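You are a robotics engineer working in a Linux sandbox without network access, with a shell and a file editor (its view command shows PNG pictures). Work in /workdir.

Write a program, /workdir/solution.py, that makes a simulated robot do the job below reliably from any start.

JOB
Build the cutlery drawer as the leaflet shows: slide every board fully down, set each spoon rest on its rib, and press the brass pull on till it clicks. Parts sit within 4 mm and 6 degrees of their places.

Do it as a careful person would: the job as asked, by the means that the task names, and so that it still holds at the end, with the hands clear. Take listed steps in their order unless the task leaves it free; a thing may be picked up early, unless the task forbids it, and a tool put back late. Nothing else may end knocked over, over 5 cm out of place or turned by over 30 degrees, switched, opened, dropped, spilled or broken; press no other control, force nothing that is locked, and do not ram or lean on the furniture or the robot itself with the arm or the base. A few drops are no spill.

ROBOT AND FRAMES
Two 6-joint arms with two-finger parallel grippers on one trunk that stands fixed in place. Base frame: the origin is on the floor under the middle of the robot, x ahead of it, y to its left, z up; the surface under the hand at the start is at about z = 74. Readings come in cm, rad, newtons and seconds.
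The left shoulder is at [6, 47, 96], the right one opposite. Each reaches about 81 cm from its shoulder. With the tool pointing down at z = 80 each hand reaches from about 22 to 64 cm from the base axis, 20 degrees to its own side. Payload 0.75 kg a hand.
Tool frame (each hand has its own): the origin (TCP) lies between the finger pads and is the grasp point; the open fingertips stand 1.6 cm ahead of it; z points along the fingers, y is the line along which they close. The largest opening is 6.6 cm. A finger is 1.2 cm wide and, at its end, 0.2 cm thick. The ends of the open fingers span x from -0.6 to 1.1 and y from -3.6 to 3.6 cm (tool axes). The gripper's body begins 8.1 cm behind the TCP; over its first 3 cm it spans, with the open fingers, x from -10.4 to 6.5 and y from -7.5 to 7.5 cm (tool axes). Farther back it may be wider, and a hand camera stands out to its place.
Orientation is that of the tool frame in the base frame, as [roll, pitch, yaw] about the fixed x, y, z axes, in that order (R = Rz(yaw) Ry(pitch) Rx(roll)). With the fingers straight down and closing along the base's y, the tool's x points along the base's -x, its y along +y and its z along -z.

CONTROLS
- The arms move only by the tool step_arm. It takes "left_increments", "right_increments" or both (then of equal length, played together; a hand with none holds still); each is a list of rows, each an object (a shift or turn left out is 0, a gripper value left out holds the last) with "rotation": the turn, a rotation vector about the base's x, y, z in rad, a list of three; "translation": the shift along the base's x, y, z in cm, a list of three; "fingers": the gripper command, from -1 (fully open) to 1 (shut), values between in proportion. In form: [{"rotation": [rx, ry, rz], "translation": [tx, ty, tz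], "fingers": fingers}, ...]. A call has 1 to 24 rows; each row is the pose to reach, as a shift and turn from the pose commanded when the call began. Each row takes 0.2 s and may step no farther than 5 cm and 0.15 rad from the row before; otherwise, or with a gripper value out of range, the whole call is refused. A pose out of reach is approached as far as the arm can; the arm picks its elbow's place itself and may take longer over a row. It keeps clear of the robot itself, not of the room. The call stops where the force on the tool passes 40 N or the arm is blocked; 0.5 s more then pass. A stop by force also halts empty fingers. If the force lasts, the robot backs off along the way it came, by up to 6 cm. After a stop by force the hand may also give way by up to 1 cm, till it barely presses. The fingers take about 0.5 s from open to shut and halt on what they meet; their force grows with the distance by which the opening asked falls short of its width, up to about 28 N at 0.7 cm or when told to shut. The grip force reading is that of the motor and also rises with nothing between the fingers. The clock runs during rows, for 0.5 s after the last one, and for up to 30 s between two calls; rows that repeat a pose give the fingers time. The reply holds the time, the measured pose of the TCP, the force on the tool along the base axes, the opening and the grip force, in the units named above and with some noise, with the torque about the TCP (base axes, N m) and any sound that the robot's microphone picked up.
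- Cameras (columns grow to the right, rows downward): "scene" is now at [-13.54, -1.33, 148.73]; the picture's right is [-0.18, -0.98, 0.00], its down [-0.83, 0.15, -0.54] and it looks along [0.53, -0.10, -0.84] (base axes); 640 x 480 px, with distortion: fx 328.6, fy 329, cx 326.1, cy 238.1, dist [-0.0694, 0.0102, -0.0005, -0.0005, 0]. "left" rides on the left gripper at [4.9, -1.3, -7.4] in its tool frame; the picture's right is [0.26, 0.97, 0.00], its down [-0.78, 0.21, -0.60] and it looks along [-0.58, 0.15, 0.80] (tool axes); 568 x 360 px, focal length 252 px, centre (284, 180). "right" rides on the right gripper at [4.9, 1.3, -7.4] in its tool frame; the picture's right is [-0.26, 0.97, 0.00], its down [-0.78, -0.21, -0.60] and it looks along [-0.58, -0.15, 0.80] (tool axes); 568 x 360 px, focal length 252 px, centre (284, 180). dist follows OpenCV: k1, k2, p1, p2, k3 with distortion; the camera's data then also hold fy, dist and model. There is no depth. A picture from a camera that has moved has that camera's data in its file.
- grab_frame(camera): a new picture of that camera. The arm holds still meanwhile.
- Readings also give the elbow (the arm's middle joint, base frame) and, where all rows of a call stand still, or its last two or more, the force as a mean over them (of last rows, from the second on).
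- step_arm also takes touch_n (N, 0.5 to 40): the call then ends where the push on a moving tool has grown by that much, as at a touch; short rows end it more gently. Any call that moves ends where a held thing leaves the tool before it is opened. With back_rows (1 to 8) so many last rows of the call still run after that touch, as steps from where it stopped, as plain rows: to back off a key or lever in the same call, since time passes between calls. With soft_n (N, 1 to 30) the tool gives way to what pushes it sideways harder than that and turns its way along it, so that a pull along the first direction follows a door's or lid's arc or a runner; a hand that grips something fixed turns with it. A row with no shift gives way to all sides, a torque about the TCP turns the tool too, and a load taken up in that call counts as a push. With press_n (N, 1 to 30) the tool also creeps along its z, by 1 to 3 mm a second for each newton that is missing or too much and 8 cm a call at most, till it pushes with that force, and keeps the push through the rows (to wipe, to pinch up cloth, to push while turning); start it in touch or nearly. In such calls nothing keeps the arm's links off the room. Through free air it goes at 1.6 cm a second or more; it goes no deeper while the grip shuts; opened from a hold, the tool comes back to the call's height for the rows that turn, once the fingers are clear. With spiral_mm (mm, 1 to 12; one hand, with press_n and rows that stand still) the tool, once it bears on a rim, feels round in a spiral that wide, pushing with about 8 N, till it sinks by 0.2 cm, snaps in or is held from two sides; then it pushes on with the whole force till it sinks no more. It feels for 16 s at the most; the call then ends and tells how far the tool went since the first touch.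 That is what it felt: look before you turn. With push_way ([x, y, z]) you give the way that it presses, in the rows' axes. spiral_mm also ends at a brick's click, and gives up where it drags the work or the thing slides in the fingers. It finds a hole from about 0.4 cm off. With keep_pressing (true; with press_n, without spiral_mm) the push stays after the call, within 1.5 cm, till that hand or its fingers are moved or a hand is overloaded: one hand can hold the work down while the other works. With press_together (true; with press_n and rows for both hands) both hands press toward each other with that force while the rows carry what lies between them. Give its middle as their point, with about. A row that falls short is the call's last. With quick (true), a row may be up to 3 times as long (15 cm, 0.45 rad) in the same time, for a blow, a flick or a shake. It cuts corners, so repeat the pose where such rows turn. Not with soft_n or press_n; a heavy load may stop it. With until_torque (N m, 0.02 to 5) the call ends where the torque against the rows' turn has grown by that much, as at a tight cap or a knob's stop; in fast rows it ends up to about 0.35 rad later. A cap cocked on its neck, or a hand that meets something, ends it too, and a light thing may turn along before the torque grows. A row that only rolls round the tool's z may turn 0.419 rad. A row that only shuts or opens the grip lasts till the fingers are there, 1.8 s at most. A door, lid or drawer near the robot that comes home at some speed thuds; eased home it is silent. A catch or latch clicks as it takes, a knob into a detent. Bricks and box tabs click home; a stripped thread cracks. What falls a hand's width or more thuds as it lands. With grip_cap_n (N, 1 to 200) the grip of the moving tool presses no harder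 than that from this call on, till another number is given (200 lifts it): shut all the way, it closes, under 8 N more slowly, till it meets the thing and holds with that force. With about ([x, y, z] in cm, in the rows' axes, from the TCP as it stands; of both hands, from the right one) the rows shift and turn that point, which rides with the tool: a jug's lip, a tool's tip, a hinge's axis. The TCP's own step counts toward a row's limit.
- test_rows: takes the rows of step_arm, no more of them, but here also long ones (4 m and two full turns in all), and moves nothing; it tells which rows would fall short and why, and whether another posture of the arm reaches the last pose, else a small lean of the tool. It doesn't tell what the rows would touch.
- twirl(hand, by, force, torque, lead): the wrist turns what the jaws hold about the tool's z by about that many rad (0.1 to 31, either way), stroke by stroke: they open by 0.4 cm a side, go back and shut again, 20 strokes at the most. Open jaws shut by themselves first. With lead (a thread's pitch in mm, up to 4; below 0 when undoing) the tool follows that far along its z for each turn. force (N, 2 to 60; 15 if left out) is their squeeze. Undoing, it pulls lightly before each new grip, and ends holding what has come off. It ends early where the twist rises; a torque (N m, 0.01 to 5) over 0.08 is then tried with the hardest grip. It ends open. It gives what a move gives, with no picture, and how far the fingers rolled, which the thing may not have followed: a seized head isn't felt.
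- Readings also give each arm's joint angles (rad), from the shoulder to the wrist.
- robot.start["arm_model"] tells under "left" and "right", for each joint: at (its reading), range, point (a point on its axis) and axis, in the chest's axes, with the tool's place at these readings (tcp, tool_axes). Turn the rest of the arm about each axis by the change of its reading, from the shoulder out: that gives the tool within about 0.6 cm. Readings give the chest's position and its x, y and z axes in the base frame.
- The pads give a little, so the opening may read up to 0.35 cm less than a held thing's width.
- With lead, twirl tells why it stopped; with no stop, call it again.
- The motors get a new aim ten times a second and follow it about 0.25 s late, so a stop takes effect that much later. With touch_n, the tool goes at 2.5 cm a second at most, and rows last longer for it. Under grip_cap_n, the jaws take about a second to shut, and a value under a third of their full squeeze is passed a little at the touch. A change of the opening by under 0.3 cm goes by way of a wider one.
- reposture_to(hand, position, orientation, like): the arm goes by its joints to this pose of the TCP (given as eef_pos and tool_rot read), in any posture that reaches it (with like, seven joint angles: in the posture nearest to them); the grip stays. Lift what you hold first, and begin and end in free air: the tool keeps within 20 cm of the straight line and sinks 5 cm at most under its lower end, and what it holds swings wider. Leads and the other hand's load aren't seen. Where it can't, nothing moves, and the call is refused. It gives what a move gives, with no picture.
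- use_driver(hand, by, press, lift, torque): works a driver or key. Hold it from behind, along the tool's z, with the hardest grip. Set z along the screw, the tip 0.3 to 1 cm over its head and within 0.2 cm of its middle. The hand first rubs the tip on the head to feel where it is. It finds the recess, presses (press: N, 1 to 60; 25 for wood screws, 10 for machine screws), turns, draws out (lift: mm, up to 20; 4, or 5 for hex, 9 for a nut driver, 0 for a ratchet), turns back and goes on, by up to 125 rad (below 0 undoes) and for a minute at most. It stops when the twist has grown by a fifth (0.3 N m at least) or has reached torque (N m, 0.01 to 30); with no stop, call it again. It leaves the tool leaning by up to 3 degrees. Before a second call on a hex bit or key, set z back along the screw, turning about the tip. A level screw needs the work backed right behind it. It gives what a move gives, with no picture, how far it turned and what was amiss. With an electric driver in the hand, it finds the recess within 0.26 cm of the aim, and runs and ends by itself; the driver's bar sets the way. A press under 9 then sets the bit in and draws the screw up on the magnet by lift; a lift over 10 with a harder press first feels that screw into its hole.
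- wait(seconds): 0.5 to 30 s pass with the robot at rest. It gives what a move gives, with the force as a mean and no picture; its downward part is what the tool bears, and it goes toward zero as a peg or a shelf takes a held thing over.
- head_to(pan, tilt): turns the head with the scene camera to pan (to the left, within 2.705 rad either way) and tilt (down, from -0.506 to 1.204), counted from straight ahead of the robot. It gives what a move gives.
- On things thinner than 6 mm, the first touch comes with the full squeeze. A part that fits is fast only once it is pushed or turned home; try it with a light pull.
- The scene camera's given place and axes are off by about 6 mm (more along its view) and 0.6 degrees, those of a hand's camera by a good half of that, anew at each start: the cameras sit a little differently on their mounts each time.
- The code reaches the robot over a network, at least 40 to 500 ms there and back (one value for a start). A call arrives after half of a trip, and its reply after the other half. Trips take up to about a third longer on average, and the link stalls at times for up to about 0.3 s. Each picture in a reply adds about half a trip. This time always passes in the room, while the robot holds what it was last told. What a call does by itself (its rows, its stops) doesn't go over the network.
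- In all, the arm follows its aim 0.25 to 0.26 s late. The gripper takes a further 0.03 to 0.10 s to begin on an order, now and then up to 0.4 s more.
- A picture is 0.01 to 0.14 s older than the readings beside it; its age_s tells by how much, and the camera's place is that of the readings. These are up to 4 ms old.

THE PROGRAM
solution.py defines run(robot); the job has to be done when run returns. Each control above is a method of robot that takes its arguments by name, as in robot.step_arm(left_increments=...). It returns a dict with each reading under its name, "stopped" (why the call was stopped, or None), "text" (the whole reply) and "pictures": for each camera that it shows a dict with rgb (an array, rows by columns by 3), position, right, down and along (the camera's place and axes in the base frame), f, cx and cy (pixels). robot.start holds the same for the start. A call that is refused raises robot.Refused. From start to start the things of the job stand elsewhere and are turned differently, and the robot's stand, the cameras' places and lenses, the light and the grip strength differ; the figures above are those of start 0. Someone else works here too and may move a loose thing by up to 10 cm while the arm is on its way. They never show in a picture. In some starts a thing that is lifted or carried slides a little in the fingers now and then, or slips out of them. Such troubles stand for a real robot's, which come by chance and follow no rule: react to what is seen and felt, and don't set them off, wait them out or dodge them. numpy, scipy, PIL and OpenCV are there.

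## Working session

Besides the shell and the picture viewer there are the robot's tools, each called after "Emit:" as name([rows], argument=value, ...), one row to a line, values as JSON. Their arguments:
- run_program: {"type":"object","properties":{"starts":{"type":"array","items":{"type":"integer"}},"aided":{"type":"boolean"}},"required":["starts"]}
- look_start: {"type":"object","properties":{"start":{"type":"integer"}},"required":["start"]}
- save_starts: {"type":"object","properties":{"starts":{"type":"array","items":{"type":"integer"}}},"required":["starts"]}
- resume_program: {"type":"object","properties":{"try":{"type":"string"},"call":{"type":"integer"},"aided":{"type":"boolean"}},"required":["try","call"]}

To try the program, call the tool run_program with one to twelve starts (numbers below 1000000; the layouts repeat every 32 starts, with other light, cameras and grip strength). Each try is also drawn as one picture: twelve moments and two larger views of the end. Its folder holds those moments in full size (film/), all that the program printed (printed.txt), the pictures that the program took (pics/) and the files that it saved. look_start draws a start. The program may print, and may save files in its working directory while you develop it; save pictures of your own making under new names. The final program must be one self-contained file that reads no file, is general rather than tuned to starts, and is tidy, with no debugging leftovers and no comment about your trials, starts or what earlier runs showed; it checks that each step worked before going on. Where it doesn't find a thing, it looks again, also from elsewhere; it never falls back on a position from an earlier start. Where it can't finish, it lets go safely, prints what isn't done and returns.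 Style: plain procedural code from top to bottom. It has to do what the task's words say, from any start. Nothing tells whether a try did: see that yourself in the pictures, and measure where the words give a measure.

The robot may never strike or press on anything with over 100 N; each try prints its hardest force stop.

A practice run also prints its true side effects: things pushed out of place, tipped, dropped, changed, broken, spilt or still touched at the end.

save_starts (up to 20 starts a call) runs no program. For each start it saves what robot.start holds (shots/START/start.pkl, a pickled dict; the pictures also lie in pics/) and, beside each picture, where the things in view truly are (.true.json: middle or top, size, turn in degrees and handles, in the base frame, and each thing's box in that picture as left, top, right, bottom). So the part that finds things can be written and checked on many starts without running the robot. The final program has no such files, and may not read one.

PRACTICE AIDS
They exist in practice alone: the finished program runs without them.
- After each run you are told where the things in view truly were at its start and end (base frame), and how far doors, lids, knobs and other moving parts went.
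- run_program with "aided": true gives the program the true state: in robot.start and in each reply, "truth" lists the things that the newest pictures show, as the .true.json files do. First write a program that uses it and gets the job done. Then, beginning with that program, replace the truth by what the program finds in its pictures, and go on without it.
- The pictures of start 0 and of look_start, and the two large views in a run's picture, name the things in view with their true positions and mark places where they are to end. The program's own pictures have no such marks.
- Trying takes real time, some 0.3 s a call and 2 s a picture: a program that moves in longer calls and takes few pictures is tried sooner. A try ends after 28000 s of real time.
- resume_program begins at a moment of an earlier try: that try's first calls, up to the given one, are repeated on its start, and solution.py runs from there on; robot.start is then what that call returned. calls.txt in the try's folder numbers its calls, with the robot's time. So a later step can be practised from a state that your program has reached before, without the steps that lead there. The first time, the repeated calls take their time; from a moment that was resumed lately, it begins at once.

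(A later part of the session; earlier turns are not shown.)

```bash
cd /workdir; cat src/g_plan.py
```

```text
# ------------------------------------------------------------------ what goes where, and by which grip

SEATS = {                      # in the shell's frame, in the order of the leaflet
    'end board': [flat(END_X[0], 0, QUARTER, FLOOR_Z), flat(END_X[1], 0, -QUARTER, FLOOR_Z)],
    'long divider': [flat(LONG_X, y, 0, FLOOR_Z) for y in LONG_Y],
    'cross divider': [flat(x, 0, QUARTER, FLOOR_Z) for x in CROSS_X],
    'spoon rest': [flat(RIB_X, y, QUARTER, FLOOR_Z) for y in RIB_Y],
    'front': [flat(18.22, 0, QUARTER, 0.12)],
    'pull': [flat(18.22, 0, QUARTER, 6.82)]}
EITHER_WAY = ('cross divider', 'spoon rest')
ENTRY = {'end board': 6.1, 'long divider': 6.1, 'cross divider': 6.1, 'spoon rest': 4.8, 'front': 3.3, 'pull': 1.4}
GRIP_SPOTS = {                 # x of the spots, their y and heights, the width there, and the opening that comes to it
    'shell': ((-12.5, -7, -2, 1, 6.7, 12.4), 11.2, (6.0,), 1.22, 3.8),
    'end board': ((-2.7, -1.7, 1.7, 2.7), 0, (4.2, 5.0), 0.9, 2.5),
    'long divider': ((-6, -3, 0, 2, 7), 0, (3.4, 4.2), 0.6, 2.3),
    'cross divider': ((-2.73, 2.73), 0, (3.6, 4.3), 0.6, 2.3),
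    'spoon rest': ((0,), 0, (2.2, 2.6), 2.4, 4.4),
    'front': ((-3, 0, 3), 0, (7.2, 7.9), 1.5, 3.3),
    'pull': ((0,), -1, (2.2,), 4.0, 5.8)}
HAND_BULK = np.array([(-8.6, 0, -12.6, 3), (5.6, 0, -8.8, 2.4), (0, -5.8, -9.8, 2.1), (0, 5.8, -9.8, 2.1)])
FRONT_BULK = np.array([(x, -0.2, 1, 1) for x in np.linspace(-12.6, 12.6, 18)])


def grips(kind):
    """Tool poses in the thing's frame, and what speaks against each."""
    spots, y, heights, _, _ = GRIP_SPOTS[kind]
    choices = list(itertools.product(spots, (y, -y) if kind == 'shell' else (y,), heights, (1, -1), range(-36, 37, 9)))
    poses = [pose(rot_y(np.radians(lean)) @ np.diag([-side, side, -1]), (x, y, z + 1.6 * np.cos(np.radians(lean)) - 1.6))
             for x, y, z, side, lean in choices]
    droop = 0.25 if kind == 'front' else 0.08
    return np.array(poses), np.array([(lean / 27) ** 2 + droop * abs(x) + 2 * (z - heights[0]) for x, _, z, _, lean in choices])


def jaws(kind, grip):
    """The width that a grip takes, and the opening that comes to it."""
    return GRIP_SPOTS[kind][3:] if abs(grip[1, 1]) > 0.5 else (np.ptp(SHAPES[kind].outline @ grip[:3, 1]), 6.6)


def ease_at(hand, tools, lift):
    """How well the hand reaches these poses and those above them, clear of the leaflet and of the robot's own plate."""
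    ease = np.minimum(joints_for(hand, tools)[1], joints_for(hand, shift(z=lift) @ tools)[1] + 0.3)
    ease = np.minimum(ease, tools[..., 0, 3] - 22)
    tall = [(shape, T) for shape, T in obstacles() if shape.high[2] > 15]
    ease[ease > 0] = np.minimum(ease[ease > 0], 2 * (room(moved(tools[ease > 0], HAND_BULK), tall, 0) - 0.7))
    return ease


def grip_quality(hand, tools, opening, things):
    """How well the hand can come down to each of these poses among the things; below 0 it can't."""
    quality, spheres = ease_at(hand, tools, 3.5), hand_spheres(hand, opening)
    for z in (0, 1.5, 3, 5):
        good = quality > 0
        quality[good] = np.minimum(quality[good], 10 * (room(moved(shift(z=z) @ tools[good], spheres), things) - 0.15))
    return quality


def pick_quality(hand, part, shells=None):
    """How well each grip picks the part up: with the shell where it stands, or at each of these poses."""
    tools, opening = place(part) @ grips(part.kind)[0], GRIP_SPOTS[part.kind][4]
    if shells is None:
        return grip_quality(hand, tools, opening, obstacles(but=[part]))[None]
    quality = np.tile(grip_quality(hand, tools, opening, obstacles(but=[part] + in_shell())), (len(shells), 1))
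    near = np.flatnonzero(np.linalg.norm(shells[:, :3, 3] - place(part)[:3, 3], axis=1) < 32)
    spheres, back = hand_spheres(hand, opening), np.linalg.inv(shells[near])
    spheres = np.vstack([spheres[:1], spheres[(spheres[:, 3] > 0.9) & (spheres[:, 2] > -6)]])
    for k in np.flatnonzero(quality[0] > 0):
        placed = moved(back @ tools[k], spheres)
        gap = box_distance(placed[..., :3], np.array([-17.4, -12.4, 0]), np.array([18.5, 12.4, 7.5])) - placed[..., 3]
        quality[near, k] = np.minimum(quality[near, k], 3 * (gap.min(1) - 0.7))
    return quality


def ways_to_seat(job, shells=None):
    """Each hand, part, seat and turn, with how good each grip is for it (below 0: no good) at each pose of the shell."""
    (kind, seats, parts), stands = job, place(W.shell)[None] if shells is None else shells
    poses, costs = grips(kind)
    built = [(thing.shape, place_in(thing, W.shell)) for thing in in_shell() if thing not in parts]
    space = np.full(len(stands), 4.0)
    if kind == 'front':
        space = 3 * (room(moved(stands @ SEATS[kind][0], FRONT_BULK), obstacles(but=parts + in_shell()), 0) - 1)
    for hand in HANDS if parts else ():
        picks = [pick_quality(hand, part, shells) for part in parts]
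        spheres = hand_spheres(hand, GRIP_SPOTS[kind][3] + 0.8)
        for seat, turn in itertools.product(seats, (0, np.pi) if kind in EITHER_WAY else (0,)):
            goal = SEATS[kind][seat] @ pose(rot_z(turn))
            k = np.flatnonzero((np.max(picks, (0, 1)) > 0) & (room(moved(goal @ poses, spheres), built, 0) > 0.25))
            ease = np.minimum(ease_at(hand, stands[:, None] @ (goal @ poses[k]), ENTRY[kind] + 1), space[:, None])
            for part, pick_ease in zip(parts, picks) if len(k) else ():
                values = 2 + 2 * np.sqrt(ease.clip(0, 4)) + 0.7 * np.sqrt(pick_ease[:, k].clip(0, 2)) - costs[k]
                values = np.where(np.minimum(ease, pick_ease[:, k]) > 0, values.clip(0.1), -1)
                yield SimpleNamespace(part=part, seat=seat, goal=goal, hand=hand, grips=poses[k], values=values)


def open_jobs():
    """For each step of the leaflet that isn't done: the kind of part, its free seats, and the parts that may go in next."""
    jobs = []
    for kind, seats in SEATS.items():
        parts = [thing for thing in W.things if thing.kind == kind]
        free = [seat for seat in range(len(seats)) if seat not in [part.seat for part in parts]]
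        loose = [part for part in parts if part.seat is None]
        if free:
            jobs.append((kind, free, [part for part in loose if part.parent is W.shell] or loose))
    return jobs


def best_way():
    """The best way to go on with the shell where it stands, or None."""
    ways = [way for way in ways_to_seat(open_jobs()[0]) if way.values.max() > 0]
    for way in ways:
        values = way.values[0] + W.random.normal(size=len(way.grips)) * 0.3 * min(W.setbacks, 3)
        way.grip, way.value = way.grips[np.argmax(np.where(way.values[0] > 0, values, -9))], values.max()
    return max(ways, key=lambda way: way.value, default=None)


# ------------------------------------------------------------------ setting a part aside

def loose_grips(part):
    """Sets of grips to move a part by. A small one may be taken by its sides or by its ends, from all round."""
    if part.kind not in ('spoon rest', 'pull'):
        return [grips(part.kind)[0]]
    pinch = (0, 0, 1.3) if part.kind == 'spoon rest' else (0, -1, 1.2)
    choices = list(itertools.product((0, np.pi), np.radians(range(0, 360, 9)), (0.3, 0.7)))
    return [np.array([pose(rot_z(closing + side) @ rot_y(lean), pinch) @ shift(z=depth - 1.6) for side, lean, depth in choices])
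            for closing in (0, QUARTER)]


def place_aside(part, choices):
    """The best of the choices (hand, grip, quality) and a free place to set the part down: upright, or nearer to that."""
    others, stances = obstacles(but=[part]), np.array(resting(part.kind, part.fallen))
    uprightness = stances[:, 2, 2].round()
    stances = stances[(np.abs(stances[:, 2, 2] - uprightness) < 0.01) & (uprightness >= min(round(place(part)[2, 2]) + 1, 1))]
    spots = W.random.uniform((W.table_edge + 4, -57, TABLE_Z), (62, 45, TABLE_Z), (3000, 3))
    targets = np.array([shift(*spot) @ stances[W.random.integers(len(stances))] for spot in spots])
    clear = room(moved(targets, np.pad(part.shape.outline[::3], ((0, 0), (0, 1)))), others, 0)
    handy = np.max([ease_at('right', targets @ grip, 3.5) for grip in grips(part.kind)[0][[4, 13]]], 0)
    liking = np.minimum(clear, 6) + np.clip(handy, -4, 4) + np.minimum(np.abs(spots[:, 1]), 45) / 6 + 10 * targets[:, 2, 2]
    chosen = [k for k in np.argsort(-liking) if clear[k] > 2][:200]
    options = []
    for hand, grip, quality in choices if chosen else ():
        opening = jaws(part.kind, grip)[1]
        least = np.minimum(grip_quality(hand, targets[chosen] @ grip, opening, others), quality)
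        value = liking[chosen] + 5 * np.sqrt(np.clip(least, 0, 4)) - 3 * (place(part) @ grip)[2, 2] - opening
        n = np.argmax(np.where(least > 0, value, -99))
        if least[n] > 0:
            options.append(SimpleNamespace(part=part, hand=hand, grip=grip, target=targets[chosen[n]], value=value[n]))
    return max(options, key=lambda option: option.value, default=None)


def way_aside(part):
    choices = []
    for hand, poses in itertools.product(HANDS, loose_grips(part)):
        quality = grip_quality(hand, place(part) @ poses, jaws(part.kind, poses[0])[1], obstacles(but=[part]))
        choices += [(hand, poses[k], quality[k]) for k in np.flatnonzero(quality > 0)]
    return place_aside(part, choices)


# ------------------------------------------------------------------ where the shell should stand

CELL_TURN = np.radians(5)
FOOT_RADIUS = 19               # how far from its middle the shell rubs on the table
STAYING = 3.0                  # what it is worth not to have to slide the shell


def shell_routes(things):
    """The poses to which the shell can be slid, how long the way is, and for each the pose before it on the way."""
    origin, free = np.array([0.0, -60.0]), np.ones((200, 240), np.uint8)
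    free[:37] = 0
    others = np.vstack([carry(T, shape.outline) for shape, T in things])
    others = others[others[:, 2] < TABLE_Z + 9]
    free[tuple(np.clip(np.round((others[:, :2] - origin) * 2).astype(int), 0, (199, 239)).T)] = 0
    distance = cv2.distanceTransform(free, cv2.DIST_L2, 5) / 2
    start = place(W.shell)
    rim = np.vstack([carry(place_in(thing, W.shell), thing.shape.outline) for thing in in_shell()])[:, :2]
    corners = cv2.boxPoints(cv2.minAreaRect(rim.astype(np.float32)))
    rim = np.vstack([np.linspace(corners[k - 1], corners[k], 24, endpoint=False) for k in range(4)])
    xs = start[0, 3] + np.arange(np.floor(28 - start[0, 3]), np.ceil(66 - start[0, 3]))
    ys = start[1, 3] + np.arange(np.floor(-28 - start[1, 3]), np.ceil(22 - start[1, 3]))
    X, Y, A = np.meshgrid(xs, ys, yaw_of(start) + CELL_TURN * np.arange(72), indexing='ij')
    gap = np.full(X.shape, 9.0)
    for u, v in rim:
        i = np.round((X + u * np.cos(A[0, 0]) - v * np.sin(A[0, 0]) - origin[0]) * 2).astype(int)
        j = np.round((Y + u * np.sin(A[0, 0]) + v * np.cos(A[0, 0]) - origin[1]) * 2).astype(int)
        gap = np.minimum(gap, distance[i.clip(0, 199), j.clip(0, 239)])
    first = np.abs(xs - start[0, 3]).argmin(), np.abs(ys - start[1, 3]).argmin(), 0
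    near = (np.hypot(X - X[first], Y - Y[first]) < 2.5) & (np.abs(wrap(A - A[first])) < 0.1)
    usable = near | ((gap > 0.7) & (X > min(W.table_edge + 7, X[first])))
    number = np.where(usable, np.cumsum(usable).reshape(usable.shape) - 1, -1)
    padded = np.pad(np.pad(number, ((1, 1), (1, 1), (0, 0)), constant_values=-1), ((0, 0), (0, 0), (1, 1)), 'wrap')
    sources, targets, lengths = [], [], []
    for i, j, k in itertools.product(range(3), repeat=3):
        beside = padded[i:i + len(xs), j:j + len(ys), k:k + 72][usable]
        length = np.linalg.norm([i - 1, j - 1, 1.5 * (k - 1)]) * (1 + 3 / (gap[usable] + 0.2) ** 2)
        sources.append(np.flatnonzero(beside >= 0))
        targets.append(beside[beside >= 0])
        lengths.append(length[beside >= 0])
    graph = sparse.csr_matrix((np.concatenate(lengths), (np.concatenate(sources), np.concatenate(targets))))
    length, before = dijkstra(graph, indices=number[first], return_predecessors=True)
    poses = np.array([flat(*cell) for cell in zip(X[usable], Y[usable], A[usable])])
    return poses, np.where((gap[usable] > 1) | (length == 0), length, np.inf), before


def better_shell_path():
    """The way to the pose in which the most of the next parts can go in (None if none can), and how good that is."""
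    poses, length, before = shell_routes(obstacles(but=in_shell())[:-2])
    cells = np.r_[length.argmin(), W.random.permutation(np.flatnonzero(np.isfinite(length)))[:2500]]
    score, going = np.r_[STAYING, -0.03 * length[cells[1:]]], np.arange(len(cells))
    for number, job in enumerate(open_jobs()):
        (kind, seats, parts), shells = job, poses[cells[going]]
        values = -np.ones((len(seats) + len(parts), len(going)))
        for way in ways_to_seat(job, shells):
            value = np.where((shells @ way.goal)[:, 0, 3] > W.table_edge, way.values.max(1), -1)
            rows = [seats.index(way.seat), len(seats) + parts.index(way.part)]
            values[rows] = np.maximum(values[rows], value)
        score[going] += np.maximum(values, 0).sum(0) / (2 + 0.6 * number)
        if number == 0:
            score += np.where(values.max(0) < 0, -np.inf, values.max(0).clip(0, 6.3))
        going = going[(values[:len(seats)].min(0) > 0) & np.isfinite(score[going])]
        if not len(going):
            break
    path = [cells[score.argmax()]]
    while before[path[-1]] >= 0:
        path.append(before[path[-1]])
    return poses[path[::-1]] if np.isfinite(score.max()) else None, score.max()


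def hold_on_shell(path):
    """The hand and grip that take the shell farthest along the path with the least twist, and how far that is."""
    (poses, costs), options = grips('shell'), []
    built = [(thing.shape, place_in(thing, W.shell)) for thing in in_shell()[1:]]
    ahead = np.array([offset(T, path[min(k + 3, len(path) - 1)]) for k, T in enumerate(path)])[:, None]
    lever = poses[:, 0, 3] * ahead[..., 1] - poses[:, 1, 3] * ahead[..., 0]
    torque = (FOOT_RADIUS ** 2 * ahead[..., 5] - lever) / (np.linalg.norm(ahead * [1, 1, 0, 0, 0, FOOT_RADIUS], axis=-1) + 1e-6)
    tools, twisted = path[:, None] @ poses, path[:, None] @ poses
    twisted[..., :3, :3] = np.array([[rot_z(x) for x in row] for row in 0.5 * np.tanh(torque / 12)]) @ tools[..., :3, :3]
    for hand in HANDS:
        spheres = hand_spheres(hand, GRIP_SPOTS['shell'][4])
        good = (joints_for(hand, twisted)[1] > 1.2) & (room(moved(poses, spheres), built, 0) > 0.3)
        good &= np.abs(np.diff(joints_for(hand, np.r_[tools[:1], twisted])[0], axis=0)).max(-1) < 1
        good[0] &= ease_at(hand, tools[0], 3.5) > 0.3
        for k in range(0, len(path), 3):
            good[k, good[k]] = room(moved(twisted[k, good[k]], spheres), obstacles(but=in_shell())) > 0.5
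        good = good.cumprod(0)
        score = (good * np.clip(1.7 - np.abs(torque) / 15, 0.1, 1)).sum(0) - costs
        options += [(score[k], hand, poses[k], good[:, k].sum() - 1) for k in np.flatnonzero(good.sum(0) > 1)]
    return max(options, key=lambda option: option[0])[1:] if options else None


# ------------------------------------------------------------------ where to look from

def viewpoints(hand, spots, distances, most=120):
    """Postures, clear of everything, from which the hand's camera faces one of the spots."""
    count, lens = 15 * most, W.lens[hand]
    heading, drop = W.random.uniform(-np.pi, np.pi, count), W.random.uniform(0.35, 1.45, count)
    sight = np.c_[np.cos(heading) * np.cos(drop), np.sin(heading) * np.cos(drop), -np.sin(drop)]
    eyes = spots[W.random.integers(len(spots), size=count)] - sight * W.random.uniform(*distances, (count, 1))
    raise_aim = rot_x(np.arctan(-0.5 * lens.K[1, 2] / lens.K[1, 1]))
    cameras = np.array([pose(rot_z(a) @ rot_y(QUARTER + b) @ rot_z(roll) @ raise_aim, eye)
                        for a, b, roll, eye in zip(heading, drop, W.random.uniform(-np.pi, np.pi, count), eyes)])
    return usable(hand, cameras @ inv(place_in(W.camera[hand], W.arm[hand])), most)


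def usable(hand, tools, most):
    joints, ease = joints_for(hand, tools)
    joints = joints[(ease > 1) & (np.abs(joints[:, 3]) < 1.7)][:most]
    return joints[arm_room(hand, joints) > 3] if len(joints) else joints


def edges_in_view(hand, q, wanted):
    now, W.q[hand] = W.q[hand], q - W.arm[hand].T
    view = SimpleNamespace(name=hand, K=W.lens[hand].K, size=W.lens[hand].size, T=place(W.camera[hand]))
    scene = bodies()
    W.q[hand] = now
    return view, scene, edge_samples(view, scene, wanted, 9.0)


def expected_doubt(hand, q, part, prior):
    """How unsure the part's ends would still be, relative to the shell, after a picture from this posture."""
    view, scene, S = edges_in_view(hand, q, [part] + in_shell())
    G = sample_twists(view, S) @ adjoint(place(part))
    J = np.c_[G * (S.body == [body[0] for body in scene].index(part))[:, None], G]
    information = J.T @ (J * sample_weights(view, S, np.where(np.abs(S.sign) > 0.25, 1.5, 0.15))[:, None])
    information[:6, :6] += np.linalg.inv(prior)
    information[6:, 6:] += np.diag(spread(0.5, 1) ** -2)
    half = part.shape.high[0]
    return np.sqrt(np.diag(np.linalg.inv(information))[:6] @ np.array([1.3, 1.3, 1, 2, half, 1.3 * half]) ** 2)


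def watch(hand, part, anew=False):
    """Takes the hand to where its camera best shows how the part lies in the shell."""
    if W.opening[hand] < 6:
        set_fingers(hand, 6.6)
    now, J = true_joints(hand), twist_in(part, W.shell)
    prior = 2 * J @ W.cov @ J.T + np.diag(spread(0.1, (0.3, 1.5, 0.3)) ** 2)
    ends = carry(place(part), [(x * part.shape.high[0], 0, 1) for x in (-0.8, -0.3, 0.3, 0.8)])
    joints, options = viewpoints(hand, ends, (14, 32), 160)[:45], []
    if not anew and arm_room(hand, [now])[0] > 3:
        options.append((0.9 * expected_doubt(hand, now, part, prior), now))
    for _ in range(2):
        for q in joints:
            if not anew or np.linalg.norm(offset(tool_at(hand, now), tool_at(hand, q))[:3]) > 8:
                options.append((expected_doubt(hand, q, part, prior) * (1 + 0.05 * np.abs(q - now).max()), q))
        options.sort(key=lambda option: option[0])
        nearby = [tool_at(hand, q) @ nudge(W.random.normal(size=6) * spread(2.5, 9)) for _, q in options[:4] * 12]
        joints = usable(hand, np.array(nearby), 48)[:20] if nearby else []
    return any(route(hand, q) is not None and travel(hand, q) for _, q in options[:6])
```

```bash
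cd /workdir; cat src/i_seat.py
```

```text
# ------------------------------------------------------------------ leading a part to its seat

GUIDES = {'long divider': 'end board', 'cross divider': 'long divider', 'spoon rest': 'long divider'}


def seated(kind):
    return [thing for thing in W.things if thing.kind == kind and thing.seat is not None]


def seat_pose(way):
    """Where the part has to end; the parts that hold it may lie a little off their own seats."""
    kind, goal = way.part.kind, way.goal.copy()
    if kind == 'pull':
        return place(seated('front')[0]) @ inv(SEATS['front'][0]) @ goal
    if kind in GUIDES:
        guides, marks = seated(GUIDES[kind]), [(-9, 0, 3), (9, 0, 3)]
        points = np.vstack([carry(guide.T, marks) for guide in guides])
        meant = np.vstack([carry(SEATS[guide.kind][guide.seat], marks) for guide in guides])
        slope, aside = np.polyfit(meant[:, 0], (points - meant)[:, 1], 1)
        goal[1, 3] += (aside + slope * goal[0, 3]) * min((10.6 - abs(goal[1, 3])) / 5.1, 1)
        goal = goal @ pose(rot_z(slope * (kind == 'long divider')))
    return place(W.shell) @ goal


def standoff(way):
    """How far along and across the part comes down beside its seat, so as to pass the tabs or a wall."""
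    if way.part.kind == 'spoon rest' and abs(way.goal[1, 3]) > LONG_Y[2]:
        return -0.45 * np.sign(way.goal[1, 3] * way.goal[1, 0]), 0
    return 0, -0.7 * (way.part.kind == 'front')


def misfit(way):
    """Shift and turn of the part from its seat; the shift along it is taken a little above its lower edge."""
    miss = offset(seat_pose(way), place(way.part))
    return miss + [1.2 * miss[4], 0, 0, 0, 0, 0]


def end_heights(way):
    half = way.part.shape.high[0]
    return carry(inv(seat_pose(way)) @ place(way.part), [(-half, 0, 0), (half, 0, 0)])[:, 2]


def gauge(way, touched=0.0, own=False):
    """Looks at the held part. If it has touched, it may have turned in the fingers and pushed the others."""
    allow_motion(way.part, touched)
    for thing in in_shell():
        allow_motion(thing, touched * (0.1 if thing is W.shell else 0.3))
    for camera in (way.hand, OTHER[way.hand])[1 - own:]:
        look(camera, [way.part] + in_shell())


def joint_moves(way, moves):
    """Turns of the joints for moves (along, across, up, turn) of the part. Sideways only the wrist moves: the rest sticks."""
    hand, T, q = way.hand, place(way.part), true_joints(way.hand)
    J = np.kron(np.eye(2), rot_z(-yaw_of(T))) @ joint_twists(hand, q, carry(T, (0, 0, 1.2)))
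    joints, moves = np.zeros((4, 6)), np.array(moves)
    joints[[0, 1, 3], 3:] = np.linalg.inv(J[[0, 1, 5], 3:]).T
    drop = min(moves[:, 2].min(), -0.3)
    joints[2] = (joints_to(hand, way.part, shift(z=drop) @ T) - q) / drop
    return moves @ joints


def trim(way, moves):
    drive(way.hand, true_joints(way.hand) + joint_moves(way, moves), free=False)


def ramp(move, count):
    return np.outer(np.arange(1, count + 1) / count, move)


def wave(count, period):
    return np.sin(2 * np.pi * np.arange(1, count + 1) / period)


def lower(way, height, stride=0.4, free=False, aside=(0, 0)):
    """Takes the part squarely to this height over its seat."""
    glide(way.hand, way.part, seat_pose(way) @ shift(*aside, height), stride, free=free)


def hover(way, height, aside):
    """Brings the part, from above, squarely to this height over its seat."""
    for _ in range(3):
        miss = misfit(way) - [*aside, height, 0, 0, 0]
        if (np.abs(miss) < spread((0.35, 0.35, 0.45), (1.5, min(8 / way.part.shape.high[0], 1.5), 3))).all():
            break
        if miss[2] < 0.6:
            lower(way, height + 0.9, 0.4, True, aside)
        lower(way, height, 0.25, True, aside)
        gauge(way)


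def sink(way, level, swings, aside=(0, 0)):
    """Lowers the part slowly past a level at which it may catch, swinging it by so much along, across and at its ends."""
    top, (along, across, ends), count = min(level + 0.3, misfit(way)[2]), swings, 36
    start = np.r_[aside, top, 0] - misfit(way)[[0, 1, 2, 5]]
    rows = start + np.c_[along * wave(count, 18), across * wave(count, 12), np.linspace(0, level - 0.45 - top, count),
                         ends / way.part.shape.high[0] * wave(count, 12)]
    trim(way, np.vstack([ramp(start, int(abs(start[2]) / 0.2) + 2), rows, rows[-1] + ramp([0, 0, -0.45, 0], 4)]))
    gauge(way, 1)
    return end_heights(way).max() < level - 0.45


def centre(way, tolerance):
    """Sets a part midway between the ends of its play."""
    for _ in range(3):
        miss = misfit(way)[0]
        if abs(miss) < tolerance:
            break
        trim(way, ramp([-miss, 0, 0, 0], 2))
        gauge(way, 0.2)


def view_afresh(way):
    """Looks at the held part from another side, and from yet others till it is seen."""
    for touched in (0, 1, 2):
        watch(OTHER[way.hand], way.part, anew=True)
        gauge(way, touched, own=True)
        if is_seen(way.part):
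            break


def withdraw(way, height):
    """Takes the part up to this height over its seat for another try."""
    glide(way.hand, way.part, shift(z=height - end_heights(way).min()) @ place(way.part), 0.4)
    gauge(way, 0.7)


# ------------------------------------------------------------------ putting each kind of part in

def enter(way, level, aside):
    """Lowers both ends of a board past the mouths of their grooves."""
    half = way.part.shape.high[0]
    sink(way, level, (0, 0, 0.25), aside)
    for _ in range(3):
        heights, miss = end_heights(way) - level, misfit(way)
        side = np.sign(heights[0] - heights[1])
        astray = miss[1] + side * half * miss[5]
        if heights.max() < -0.5 or heights.min() > -0.35 or heights.min() < -0.2 * half or abs(astray) > 0.3:
            break
        swing = 0.15 / half * wave(24, 12) - miss[5] / 2
        pushed = ramp([0.15 * side - miss[0], -astray / 2, 0, 0], 6)[np.arange(24).clip(0, 5)]
        trim(way, pushed + np.c_[np.linspace(0, 0.1 * side, 24), -side * half * swing, np.linspace(0, -0.4, 24), swing])
        gauge(way, 1)
    return end_heights(way).max() < level - 0.5


def slide_down(way, height):
    """Takes a board that has entered its grooves down to this height. Tells whether it has come there."""
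    lower(way, min(end_heights(way).min() - 0.3, ENTRY[way.part.kind] - 2), 0.25)
    gauge(way, 0.7)
    for limit in (1.1, 2.5, 3.5):
        if end_heights(way).max() > ENTRY[way.part.kind] - limit:
            return False
        lower(way, height)
        gauge(way, 0.5, own=True)
        if end_heights(way).max() < height + 0.6:
            return abs(misfit(way)[1]) < 0.35
    return False


def put_board(way, aside):
    if not enter(way, ENTRY[way.part.kind], aside) or not slide_down(way, 0.55):
        return False
    centre(way, 0.045 if way.part.kind == 'long divider' else 0.07)
    trim(way, ramp([0, 0, -misfit(way)[2], 0], 4))
    return True


def put_cross(way, aside):
    """Into the grooves of the walls, then into the slots of the long dividers, then with its own slots over these."""
    if not enter(way, ENTRY[way.part.kind], aside):
        return False
    for level in (4.8, 2.4):
        for _ in range(2):
            if end_heights(way).min() > level + 0.9:
                lower(way, level + 0.5, 0.3)
            if end_heights(way).max() < level - 0.45 or sink(way, level, (0.2, 0.1, 0.05)):
                break
        else:
            return False
    lower(way, -0.2, 0.3)
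    gauge(way, 0.5)
    return end_heights(way).max() < 0.5


def put_rest(way, aside):
    """In between the long dividers, then over its rib."""
    if not sink(way, ENTRY['spoon rest'], (0.15, 0, 0), aside):
        return False
    lower(way, 1.4, 0.3)
    watch(OTHER[way.hand], way.part)
    gauge(way, 0.5, own=True)
    for attempt in range(4):
        if misfit(way)[2] > 2.5:
            break
        sink(way, 0.6, (0, 0.12, 0), aside * attempt)
        if misfit(way)[2] < 0.25:
            return True
        withdraw(way, 1.6)
    return False


def put_front(way, aside):
    """With its back against the tabs, then down till they are in its channels."""
    lower(way, ENTRY['front'] + 0.8, 0.25, aside=aside + [0, 0.05])
    gauge(way, 0.3)
    for push in (0.15, 0.25, 0.35):
        entered = sink(way, ENTRY['front'], (0.15, 0, 0.15), aside + [0, push])
        if entered or end_heights(way).min() < ENTRY['front'] - 1.3:
            break
    if not entered or abs(misfit(way)[1]) + abs(misfit(way)[5]) * 11 > 0.42:
        return False
    lower(way, 0, 0.25)
    gauge(way, 0.5, own=True)
    return end_heights(way).max() < 1.8 and abs(misfit(way)[1]) + abs(misfit(way)[5]) * 11 < 0.55


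def put_pull(way, aside):
    """Its legs over the front's edge, then pressed on and rubbed to and fro till it clicks into its recess."""
    clicks = W.clicks
    sink(way, ENTRY['pull'], (0, 0.1, 0), aside)
    for force in (5, 7, 9, 11):
        if W.clicks > clicks or misfit(way)[2] > ENTRY['pull'] - 0.15 or abs(misfit(way)[1]) > 0.3:
            break
        centre(way, 0.06)
        sways = [joint_moves(way, np.outer(wave(count, count), [width, 0, 0, 0])) for width, count in ((0.35, 14), (0.7, 20))]
        if W.clicks == clicks:
            press(way.hand, place(way.part)[:3, 3], misfit(way)[2], force, sways)
            gauge(way, 1, own=True)
    return W.clicks > clicks


PUT = {'end board': put_board, 'long divider': put_board, 'cross divider': put_cross, 'spoon rest': put_rest,
       'front': put_front, 'pull': put_pull}


def grip_will_do(way):
    """Whether the hand can take the part all the way to its seat, as it now lies in the fingers."""
    tool = seat_pose(way) @ inv(way.part.T)
    spheres = moved(tool, hand_spheres(way.hand, W.opening[way.hand]))
    return ease_at(way.hand, tool[None], ENTRY[way.part.kind] + 1)[0] > -0.7 and room(spheres[None], obstacles())[0] > -0.25


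def put_in(way):
    level = ENTRY[way.part.kind]
    for attempt in range(6):
        if not holds(way.hand) or not is_seen(way.part) or not grip_will_do(way):
            break
        hover(way, level + 1, standoff(way))
        if PUT[way.part.kind](way, W.random.normal(size=2) * 0.04 * min(attempt, 3)):
            return True
        withdraw(way, level + 1.8)
        if attempt % 2 or not is_seen(way.part):
            view_afresh(way)
    return False


def leave(way):
    """Lets go of the part where it is in the shell, and takes the hand away."""
    hand, part = way.hand, way.part
    part.seat, part.home = way.seat, inv(place(W.shell)) @ seat_pose(way)
    attach(part, W.shell)
    let_go(hand, GRIP_SPOTS[part.kind][3] + 1.1)
    lift(hand, max(8.7 - place_in(W.hand[hand], W.shell)[2, 3], 0) + 4)
    set_fingers(hand, 6.6)


def sits(way):
    """Checks from two sides that the part is all the way down; it may have dropped to its seat, or stayed where it was."""
    part, half = way.part, way.part.shape.high[0]
    for attempt in range(3):
        watch(OTHER[way.hand], part, attempt > 0)
        views, start, results = [take_view(hand) for hand in (way.hand, OTHER[way.hand])], snapshot(), []
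        for T in (part.home, part.T):
            restore(start)
            put(part, W.shell, T, spread((0.2, 0.1, 0.3), (1.5, min(12 / half, 4), min(5 / half, 2))))
            shares = []
            for view in views:
                match(view, in_shell())
                shares += [part.share] * (part.share is not None)
            results.append((np.mean(shares or 0), snapshot()))
        part.share, state = max(results, key=lambda result: result[0])
        restore(state)
        if is_seen(part):
            return end_heights(way).max() < 0.3 and (np.abs(misfit(way)) < spread(0.4, 6)).all()
    return False


def make_sure(way):
    """Presses on a part that has stayed too high. If it still doesn't sit, it counts as loose again."""
    part = way.part
    for force in (6, 14, None):
        if sits(way):
            return True
        heights = end_heights(way)
        if force is None or not is_seen(part) or heights.max() < 0.2 or np.abs(misfit(way)[:2]).max() > 0.5:
            break
        spot = np.clip((heights[1] - heights[0]) / heights.max(), -0.75, 0.75) * part.shape.high[0]
        poke(part, (spot, 0, part.shape.high[2]), heights.max(), force)
    part.seat, part.sure = None, is_seen(part)
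    return False


def bring(way):
    """Carries the part over its seat, and has the other hand look at it from two sides."""
    hand, part, level = way.hand, way.part, ENTRY[way.part.kind]
    T = seat_pose(way) @ shift(*standoff(way), level + 1) @ inv(part.T)
    if not grip_will_do(way) or not travel(hand, above(hand, T, max(3.5, 9.5 - level - way.goal[2, 3]))):
        return False
    allow_motion(part, 1.2)
    for attempt in range(3):
        if not holds(hand):
            return False
        watch(OTHER[hand], part, attempt > 0)
        gauge(way, 0.7 * attempt, own=attempt > 0)
        if (part.share or 0) > FOUND + 0.08:
            break
    W.shell.sure = is_seen(W.shell)
    if not is_seen(part) or not W.shell.sure:
        return False
    lower(way, level + 1.1, 0.4, True, standoff(way))
    view_afresh(way)
    return True
```

```bash
cd /workdir; cat src/e_track.py src/e_yfind.py src/j_survey.py
```

```text
# ------------------------------------------------------------------ following the things

FOUND, CLEAR = 0.52, 0.68      # share of its edges from which a thing counts as seen, and as seen well
FIXED = ('left rack', 'right rack', 'leaflet')
RESTING = spread((1, 1, 0.02), (0.1, 0.1, 5))


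def new_thing(kind):
    thing = add_frame(None, np.eye(4), np.full(6, 1e-4), kind)
    vars(thing).update(seat=None, home=None, share=None, lead=0, guess=None, sure=True, fallen=False, moves=0)
    return thing


def movables():
    return [thing for thing in W.things if thing.kind not in FIXED]


def in_shell():
    return [W.shell] + [thing for thing in W.things if thing.parent is W.shell]


def allow_motion(thing, amount):
    """Allows for a motion of the thing: by an amount of 1 as from a touch, by 3 as from a push or a slide."""
    play = min(amount, 1)
    if thing in W.held.values():
        sigma = spread((0.07 * amount ** 2, 0.01 * play, 0.12 * amount ** 2), (0.25 * play, 3 * amount, 0.12 * play))
        loosen(thing, sigma, inv(thing.T) @ shift(z=1.35))
        loosen(thing.parent, play * spread(0.015, 0.1), shift(z=-15))
    elif thing.seat is not None:
        half = thing.shape.high[0]
        fade(thing, thing.home, np.sqrt(1 - play ** 2), spread((0.13, 0.05, 0.02), (0.5, 1 / half, 3 / half)))
    elif thing.parent is not None and thing.parent.kind in RACK_SLOTS:
        loosen(thing, amount * spread((0.4, 0.03, 0.02), (0.4, 0.1, 0.15)))
    elif thing.kind not in FIXED:
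        loosen(thing, amount * RESTING / 2, upright=True)


def match(view, wanted):
    """Fits the things to a picture, with more freedom where they or the camera have moved. Tells whether it fitted."""
    start, best, weak = snapshot(), None, []
    for freedom, shaken in ((0, False), (1, False), (0, True), (3, False), (3, True)):
        if best and (freedom and not weak or shaken and (best.mean > CLEAR or view.name not in HANDS)):
            continue
        restore(start)
        for thing in weak:
            allow_motion(thing, freedom)
        if shaken:
            at = W.arm[view.name].at
            W.cov[at, at] += np.diag(JOINT_OFFSETS / 2) ** 2
        shares, mean = fit(view, wanted)
        score = sum(share or 0 for share in shares) + mean - 0.05 * np.sqrt(freedom) * (1 + len(weak)) - 0.15 * shaken
        if best is None or score > best.score:
            best = SimpleNamespace(score=score, shares=shares, mean=mean, state=snapshot())
        poor = [thing for thing, share in zip(wanted, best.shares) if thing.seat is None and thing is not W.held.get(view.name)
                and share is not None and share < (FOUND + 0.08 if freedom else CLEAR)]
        weak += [thing for thing in poor if thing not in weak]
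        if not poor and best.mean > CLEAR:
            break
    restore(best.state)
    for thing, share in zip(wanted, best.shares):
        thing.share = share
    if any(thing.share is not None and thing.share < FOUND - 0.1 * (thing not in weak) for thing in wanted):
        restore(start)
        seen = [thing for thing in wanted if is_seen(thing)]
        best.mean = fit(view, seen)[1] if seen else 0
    view.mean = best.mean
    if best.mean < FOUND + 0.08:
        restore(start)
        for thing in wanted:
            thing.share = thing.share and min(thing.share, FOUND - 0.01)
    return best.mean >= FOUND + 0.08


def look(camera, wanted=None):
    wanted = wanted or movables()
    for thing in wanted:
        allow_motion(thing, 0.05)
    return match(take_view(camera), wanted)


def is_seen(thing):
    return (thing.share or 0) >= FOUND


def fit_afresh(view, wanted, enough):
    """The best of several fits, for a camera whose pose is hardly known. Tells whether it has been taken."""
    start, results = snapshot(), []
    for _ in range(8):
        restore(start)
        results.append((fit(view, wanted)[1], snapshot()))
        if results[-1][0] > enough + 0.12:
            break
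    share, state = max(results, key=lambda result: result[0])
    restore(state if share > enough else start)
    return share > enough


# ------------------------------------------------------------------ finding the things

DIRECTIONS = 12


def pixel_grid(left, top, right, bottom, stride):
    return np.stack(np.meshgrid(np.arange(left, right, stride), np.arange(top, bottom, stride)), -1).astype(float)


def evidence(view):
    """How well each pixel suits an edge of each direction, each material, and all but each material.

    What is known to be something else, and the picture's border, speak neither for nor against."""
    light = np.log(view.image.mean(2) + 15)
    slope, maps = (cv2.Sobel(light, cv2.CV_32F, 1, 0) + 1j * cv2.Sobel(light, cv2.CV_32F, 0, 1)) / 8, []
    for k in range(DIRECTIONS):
        turned = slope * np.exp(-2j * np.pi * k / DIRECTIONS)
        contrast = 3 * np.maximum(turned.real - np.abs(turned.imag), 0).astype(np.float32)
        maps.append(cv2.dilate(contrast ** 2 / (contrast ** 2 + 0.008), np.ones((3, 3))))
    maps = np.concatenate([maps, view.like.transpose(2, 0, 1), 1 - view.like.transpose(2, 0, 1)])
    grid = pixel_grid(0, 0, *view.size, 2)
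    material = cast(bodies(), view.T[:3, 3], pixel_rays(view, grid.reshape(-1, 2)))[1].reshape(grid.shape[:2])
    known = cv2.resize((material != TABLE).astype(np.uint8), view.size, interpolation=cv2.INTER_NEAREST)
    known[[0, -1]] = known[:, [0, -1]] = 1
    known = cv2.dilate(known, np.ones((3, 3))) > 0
    for material in (BRASS, GREEN):
        maps[DIRECTIONS + material, known] = np.maximum(maps[DIRECTIONS + material, known], 0.3)
    plain = [k for k in range(len(maps)) if k - DIRECTIONS not in (BRASS, GREEN)]
    maps[plain] = np.where(known, 0.35, maps[plain])
    return maps


def template(view, scene):
    """Points on the bodies' edges, on their faces and round them, with the map of evidence that each should suit."""
    corners = project(view, np.vstack([carry(T, shape.outline) for _, shape, T in scene]))[0]
    low, high = corners.min(0), corners.max(0)
    stride = max(1.0, (high - low).max() / 40)
    S = edge_samples(view, scene, [None], 2.5 * stride)
    plain = (np.abs(S.sign) > 0.2) & ~np.isin(S.material, (BRASS, GREEN)).any(1)
    heading = np.arctan2(S.normal[:, 1] * S.sign, S.normal[:, 0] * S.sign)[plain]
    alike = (np.cos(heading[:, None] - heading) ** 8).sum(1)
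    groups = [(S.points[plain], np.round(heading * DIRECTIONS / 2 / np.pi).astype(int) % DIRECTIONS, alike ** -0.8)]
    grid = pixel_grid(*(low - 5 * stride), *(high + 5 * stride), stride)
    rays = pixel_rays(view, grid.reshape(-1, 2))
    distance, material, _, who = cast(scene, view.T[:3, 3], rays)
    points = view.T[:3, 3] + rays * (distance - 3 * (who < 0))[:, None]
    main = np.bincount(material[who >= 0], minlength=2)[1:].argmax() + 1
    if main in (GREEN, WALNUT, BRASS, PAPER) and (material == main).sum() > 0.15 * (who >= 0).sum():
        inside = material == main
        away = ndimage.distance_transform_edt(who.reshape(grid.shape[:2]) < 0).ravel()
        for chosen, index in ((inside, main), ((away > 1.2) & (away < 2.5), len(ALBEDO) + main)):
            chosen = W.random.permutation(np.flatnonzero(chosen))[:50]
            groups.append((points[chosen], np.full(len(chosen), DIRECTIONS + index), np.ones(len(chosen))))
    groups = [(points, index, weights / weights.sum()) for points, index, weights in groups if len(index) > 3]
    points, index, weights = [np.concatenate(column) for column in zip(*groups)] or [None] * 3
    return (points, index, weights / len(groups)) if groups else None


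def likely_poses(view, parts, turns, area, count):
    """The poses in the area (x, x, y, y) at which the parts, each a shape and a pose, best suit the picture."""
    view.T = place(W.camera[view.name])
    maps, middle, found = evidence(view), np.array([np.mean(area[:2]), np.mean(area[2:]), TABLE_Z]), []
    size = parts[0][0].radius
    stride = np.linalg.norm(middle - view.T[:3, 3]) / view.K[0, 0] * (1.6 if size < 5 else 2.5)
    shifts = np.pad(pixel_grid(*np.array(area)[[0, 2, 1, 3]], stride).reshape(-1, 2) - middle[:2], ((0, 0), (0, 1)))
    seen_shifts = (shifts @ view.T[:3, :3]).astype(np.float32)
    for turn in turns:
        T = shift(*middle) @ turn
        marks = template(view, [(None, shape, T @ within) for shape, within in parts])
        if marks is None:
            continue
        c = project(view, marks[0])[1].astype(np.float32)
        depth = np.maximum(c[:, 2] + seen_shifts[:, 2:], 1)
        u, v = [((c[:, a] + seen_shifts[:, a:a + 1]) / depth * view.K[a, a] + view.K[a, 2] + 0.5).clip(0, view.size[a] - 1)
                for a in (0, 1)]
        score = maps[marks[1], v.astype(int), u.astype(int)] @ marks[2]
        for _ in range(count):
            best = score.argmax()
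            found.append((score[best], shift(*shifts[best]) @ T))
            score[np.linalg.norm(shifts - shifts[best], axis=1) < 2] = 0
    chosen = []
    for score, T in sorted(found, key=lambda entry: -entry[0]):
        if len(chosen) < count and all(np.linalg.norm(offset(T, U) * [1, 1, 1, 7, 7, 3]) > 2.5 for _, U in chosen):
            chosen.append((score, T))
    return chosen


def headings(span, stride, middle=0, z=0.0):
    return [pose(rot_z(a), (0, 0, z)) for a in np.radians(middle + np.arange(-span / 2, span / 2, stride))]


def lose(thing):
    W.things = [other for other in W.things if thing not in (other, other.parent)]
    if thing not in W.missing:
        W.missing.append(thing)


def suppose(thing, view, T, play):
    """Takes it that the thing is where the camera sees T, within this play (cm, degrees) of its height and lean."""
    put(thing, W.camera[view.name], inv(view.T) @ T, spread(0.5, 15))
    loosen(thing, spread((0, 0, 6), 0), inv(T) @ along(T[:3, 3], view.T[:3, 3]))
    attach(thing, None)
    constrain(thing, None, T, spread((50, 50, play[0]), (play[1], play[1], min(15, 45 / thing.shape.radius))), upright=True)


def turned_apart(kind, A, B):
    twin = rot_z(np.pi) if kind in EITHER_WAY else rot_y(np.pi * (kind == 'end board'))
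    return min(np.linalg.norm(offset(A, U)[3:]) for U in (B, B @ pose(twin)))


def shown(view, thing):
    """How much of a part the picture shows, in the part's own colour."""
    shape, scene = thing.shape, bodies()
    uv = project(view, carry(place(thing), shape.middle + W.random.uniform(-0.45, 0.45, (80, 3)) * (shape.high - shape.low)))[0]
    uv = uv[((uv > 0) & (uv < view.size)).all(1)]
    _, material, _, who = cast(scene, view.T[:3, 3], pixel_rays(view, uv))
    return view.like[uv[:, 1].astype(int), uv[:, 0].astype(int), material] @ (who == W.things.index(thing)) / 80


def is_plausible(view, thing, others):
    """Whether a thing, where it is taken to be, stays out of the others and shows well enough."""
    middle = np.r_[carry(place(thing), thing.shape.middle), 0]
    return thing.kind in FIXED or room(middle[None], others, 0) > 0.3 and shown(view, thing) > 0.27


def find(thing, view, turns, area, play, least, hints=()):
    """Searches the picture for the thing, together with the parts that stand in it. Tells whether it is there.

    Its lead tells by how much it suits the picture better than when turned otherwise; hinted poses carry it on."""
    parts = [child for child in W.frames if child.parent is thing and child not in W.missing]
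    things, missing, start = list(W.things), list(W.missing), snapshot()
    lose(thing)
    shapes, others = [(thing.shape, np.eye(4))] + [(part.shape, part.T) for part in parts], [
        (other.shape, place(other)) for other in movables()]
    likely = likely_poses(view, shapes, turns, area, 10 if thing.kind == 'pull' or thing.fallen else 6)
    W.things, results = W.things + [thing] + parts, []

    def try_pose(score, T):
        restore(start)
        view.T = place(W.camera[view.name])
        suppose(thing, view, T, play)
        wanted = parts + [thing] * (thing.kind not in FIXED)
        share, T = min(fit(view, wanted)[1] if wanted else score, 1.1), place(thing)
        score, hinted = score or share - 0.12, any(turned_apart(thing.kind, T, hint) < 0.25 for hint in hints)
        if share > 0 and is_plausible(view, thing, others):
            rank = (share + score) / 2 + hinted * thing.lead + (0.15 * np.log(view.found + 1) if wanted else 0)
            results.append(SimpleNamespace(score=score, value=(share + score) / 2, rank=rank, T=T, state=snapshot()))

    for candidate in [(score, T) for score, T in likely if score > max(likely[0][0] - 0.13, 0.45)] + [(0, T) for T in hints]:
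        try_pose(*candidate)
    for best in sorted(results, key=lambda result: result.rank)[-1:] * (thing.kind not in FIXED):
        for axis in np.eye(3)[2 * (best.T[2, 2] > 0.8):]:
            try_pose(best.score, best.T @ shift(*thing.shape.middle) @ pose(rot(np.pi * axis)) @ shift(*-thing.shape.middle))
    best = max(results, key=lambda result: result.rank, default=None)
    thing.share = best.value if best else 0
    if thing.share <= least:
        restore(start)
        W.things, W.missing = things, missing
        thing.guess = likely[0][1] if likely and thing.guess is None else thing.guess
        return False
    restore(best.state)
    thing.lead = min([0.12] + [best.rank - other.rank for other in results if turned_apart(thing.kind, best.T, other.T) > 0.25])
    W.missing.remove(thing)
    return True


def resting(kind, fallen):
    """The ways in which a part can stand on the table (the pull also tipped onto its lip) and, once fallen, lie on it."""
    shape, poses = SHAPES[kind], []
    turns = [np.eye(3)] + [rot_x(0.4)] * (kind == 'pull')
    turns += [rot_x(QUARTER), rot_x(-QUARTER), rot_x(np.pi), rot_y(QUARTER), rot_y(-QUARTER)] * fallen
    for R in turns:
        corners = (shape.outline - shape.middle) @ R.T
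        if R[2, 2] > 0.9 or np.ptp(corners[:, 2]) < 3.2 * np.ptp(corners[:, :2], axis=0).min():
            span = 180 if abs(R[2, 2]) > 0.9 and kind in EITHER_WAY else 360
            poses += [T @ pose(R, (0, 0, -corners[:, 2].min())) @ shift(*-shape.middle)
                      for T in headings(span, min(15, 80 / shape.radius))]
    return poses


def around(point, reach):
    return point[0] - reach, point[0] + reach, point[1] - reach, point[1] + reach


def table_edge(view):
    """From how far ahead the table is seen."""
    grid = pixel_grid(18, -45, 45, 45, 0.5)
    u, v = project(view, np.dstack([grid, np.full(grid.shape[:2], TABLE_Z)]))[0].astype(np.float32).transpose(2, 0, 1)
    table = cv2.remap(view.like[..., TABLE], u, v, cv2.INTER_LINEAR).mean(0)
    return grid[0, np.argmax(table > 0.6 * table.max()), 0]


# ------------------------------------------------------------------ getting to know the scene

WHOLE_TABLE = (20, 76, -68, 46)
FIRM = (0.03, 0.2)             # play in height and lean of what stands right on the table


def aim_head(pan, tilt):
    W.robot.head_to(pan=pan, tilt=tilt)
    picture = W.robot.grab_frame(camera='scene')['pictures']['scene']
    put(W.camera['scene'], None, camera_pose(picture), SCENE_MOUNT)
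    return make_view('scene', picture['rgb'])


def list_things():
    W.shell = new_thing('shell')
    W.missing = [W.shell]
    for kind, slots in RACK_SLOTS.items():
        W.missing.append(new_thing(kind))
        for board, y in slots:
            put(new_thing(board), W.missing[-1], shift(0, y, 0.6), spread((0.3, 0.06, 0.03), (1, 0.1, 0.3)))
    W.missing += [new_thing(kind) for kind in ['leaflet', 'front', 'pull'] + ['spoon rest'] * 4]


def search(thing, view, area=WHOLE_TABLE, least=0.6, hints=()):
    """Searches a picture for a thing, in the ways in which it may stand or lie."""
    kind = thing.kind
    if kind in RACK_SLOTS:
        return find(thing, view, headings(12, 3), (30, 62, 8, 50) if kind == 'left rack' else (30, 62, -55, -12), FIRM, 0.5)
    if kind == 'leaflet':
        return find(thing, view, [T @ LEAFLET_LEAN for T in headings(36, 3, -90)], (58, 84, -24, 18), (0.3, 2), 0.45)
    play = (1, 6) if thing.fallen else {'shell': FIRM, 'spoon rest': FIRM, 'pull': (0.5, 3)}.get(kind, (0.4, 1))
    found = find(thing, view, resting(kind, thing.fallen), area, play, 0.45 if kind == 'shell' else least, hints)
    thing.sure = found and kind in ('shell', 'spoon rest') and not thing.fallen and thing.share > 0.7 and thing.lead > 0.05
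    return found


def peer(hand, point, distances, liking, margin=3):
    """Takes a picture of a point from the clear posture that is liked best."""
    joints = viewpoints(hand, np.array([point]), distances, 200)
    joints = joints[arm_room(hand, joints) > margin] if len(joints) else joints
    for q in sorted(joints, key=liking, reverse=True)[:4]:
        if travel(hand, q, 6.6):
            return take_view(hand)
    return None


def hand_near(point):
    hand = 'left' if point[1] > 0 else 'right'
    return OTHER[hand] if W.held[hand] else hand


def eye_at(hand, q):
    return (tool_at(hand, q) @ W.camera[hand].T)[:3, 3]


def calibrate_arm(hand):
    """Finds the offsets of an arm's joints from looks at the things, with the forearm rolled this way and that."""
    wanted, done = [thing for thing in movables() if thing.sure or thing is W.shell], 0
    point = place(W.shell)[:3, 3] * [1, 0.5, 1] - [0, 10 * MIRROR[hand], 0]

    def liking(q):
        return np.log(1 + len(edges_in_view(hand, q, wanted)[2].uv)) - abs(q[3] - (0, 1, -1)[done])

    for _ in range(7):
        view = peer(hand, point, (30, 44), liking, 7)
        done += view is not None and fit_afresh(view, wanted, 0.66)
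        if done == 3:
            break
    park(hand)
    return done > 0


def inspect(thing):
    """Looks at a thing from close by, till it is clear whether it is there and which way round it stands."""
    hits, misses, thing.lead = 0, 0, min(thing.lead, 0.03)
    for _ in range(6):
        T = place(thing)
        point, axis = carry(T, thing.shape.middle), T[:3, int(thing.shape.radius > 5)]
        hand = hand_near(point)

        def liking(q):
            sight = point - eye_at(hand, q)
            count = len(edges_in_view(hand, q, [thing])[2].uv)
            return 2.5 * np.log(1 + count) + 4 * min(abs(sight @ axis) / np.linalg.norm(sight), 0.75) + 0.3 * W.random.normal()

        view = peer(hand, point, np.array([13, 22]) + thing.shape.radius, liking)
        if view is not None:
            match(view, [other for other in movables() if other.sure])
            found = search(thing, view, around(point, 7), 0.68, [T])
            hits, misses = hits + found, misses + (not found)
            if found and thing.lead > 0.11 and hits > misses + (thing.share < 0.8) or misses > hits + 1:
                break
    thing.sure = hits >= misses
    if not thing.sure:
        lose(thing)
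    return thing.sure


def in_sight(eye, points):
    far = np.linalg.norm(points - eye, axis=1)
    return cast(bodies(), eye, (points - eye) / far[:, None])[0] > far


def hunt(thing):
    """Searches for a part with the hands' cameras: near where it is guessed to be, and where the head can't see."""
    points = np.pad(pixel_grid(W.table_edge - 2, -66, 76, 44, 2).reshape(-1, 2), ((0, 0), (0, 1)), constant_values=TABLE_Z + 0.5)
    points = points[room(np.pad(points, ((0, 0), (0, 1)))[:, None], obstacles(), 0) > 0]
    distances = cdist(points, points, 'chebyshev')
    chance = np.where((distances < 3) @ ~in_sight(place(W.camera['scene'])[:3, 3], points), 1, 0.1)
    if thing.guess is not None:
        away = np.linalg.norm(points - thing.guess[:3, 3], axis=1)
        chance = chance / (1 + (away / 20) ** 2) + 5 * (away < 5)
    for _ in range(10):
        best = np.argmax(np.exp(-(distances / 8) ** 2) @ chance)
        hand, spot = hand_near(points[best]), np.flatnonzero(distances[best] < 11)
        view = peer(hand, points[best], np.array([22, 32]) + thing.shape.radius,
                    lambda q: in_sight(eye_at(hand, q), points[spot]) @ chance[spot])
        chance[spot] *= np.where(in_sight(eye_at(hand, true_joints(hand)), points[spot]), 0.05, 0.5)
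        if view is not None:
            match(view, movables())
            if search(thing, view, around(points[best], 12), 0.65) and inspect(thing):
                return True
    thing.guess = None
    return False


def find_again(thing):
    """Searches for a thing that isn't where it was taken to be: first about where it last stood."""
    if thing in W.things:
        thing.guess = place(thing)
    lose(thing)
    for hand in HANDS:
        park(hand)
    view, thing.lead = take_view('scene'), 0.03
    match(view, movables())
    if thing.guess is not None:
        hints = [thing.guess @ shift(x) for x in (-1.5, 0, 1.5)]
        if search(thing, view, around(thing.guess[:3, 3], 15), hints=hints) and inspect(thing):
            return True
    return search(thing, view) and inspect(thing) or hunt(thing)


def survey():
    """Finds all the things and the errors of both arms. Tells whether the work can begin."""
    for hand in HANDS:
        fit_afresh(make_view(hand, W.robot.start['pictures'][hand]['rgb']), [W.hand[hand]], 0.78)
    for hand in HANDS:
        park(hand)
    list_things()
    for pan, tilt in ((-0.15, 0.9), (0.1, 1.0), (-0.35, 1.0)):
        view = aim_head(pan, tilt)
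        W.table_edge = table_edge(view)
        if movables():
            match(view, movables())
        for least in (0.75, 0.6):
            for thing in list(W.missing):
                search(thing, view, least=least if thing.kind == 'spoon rest' else 0.6)
        if not any(thing.kind in ('shell', *RACK_SLOTS) for thing in W.missing):
            break
    else:
        return False
    if not all([calibrate_arm(hand) for hand in HANDS]):
        return False
    for thing in [thing for thing in W.things if not thing.sure]:
        inspect(thing)
    for thing in [thing for thing in W.missing if thing.kind not in FIXED]:
        hunt(thing)
    return W.shell in W.things
```

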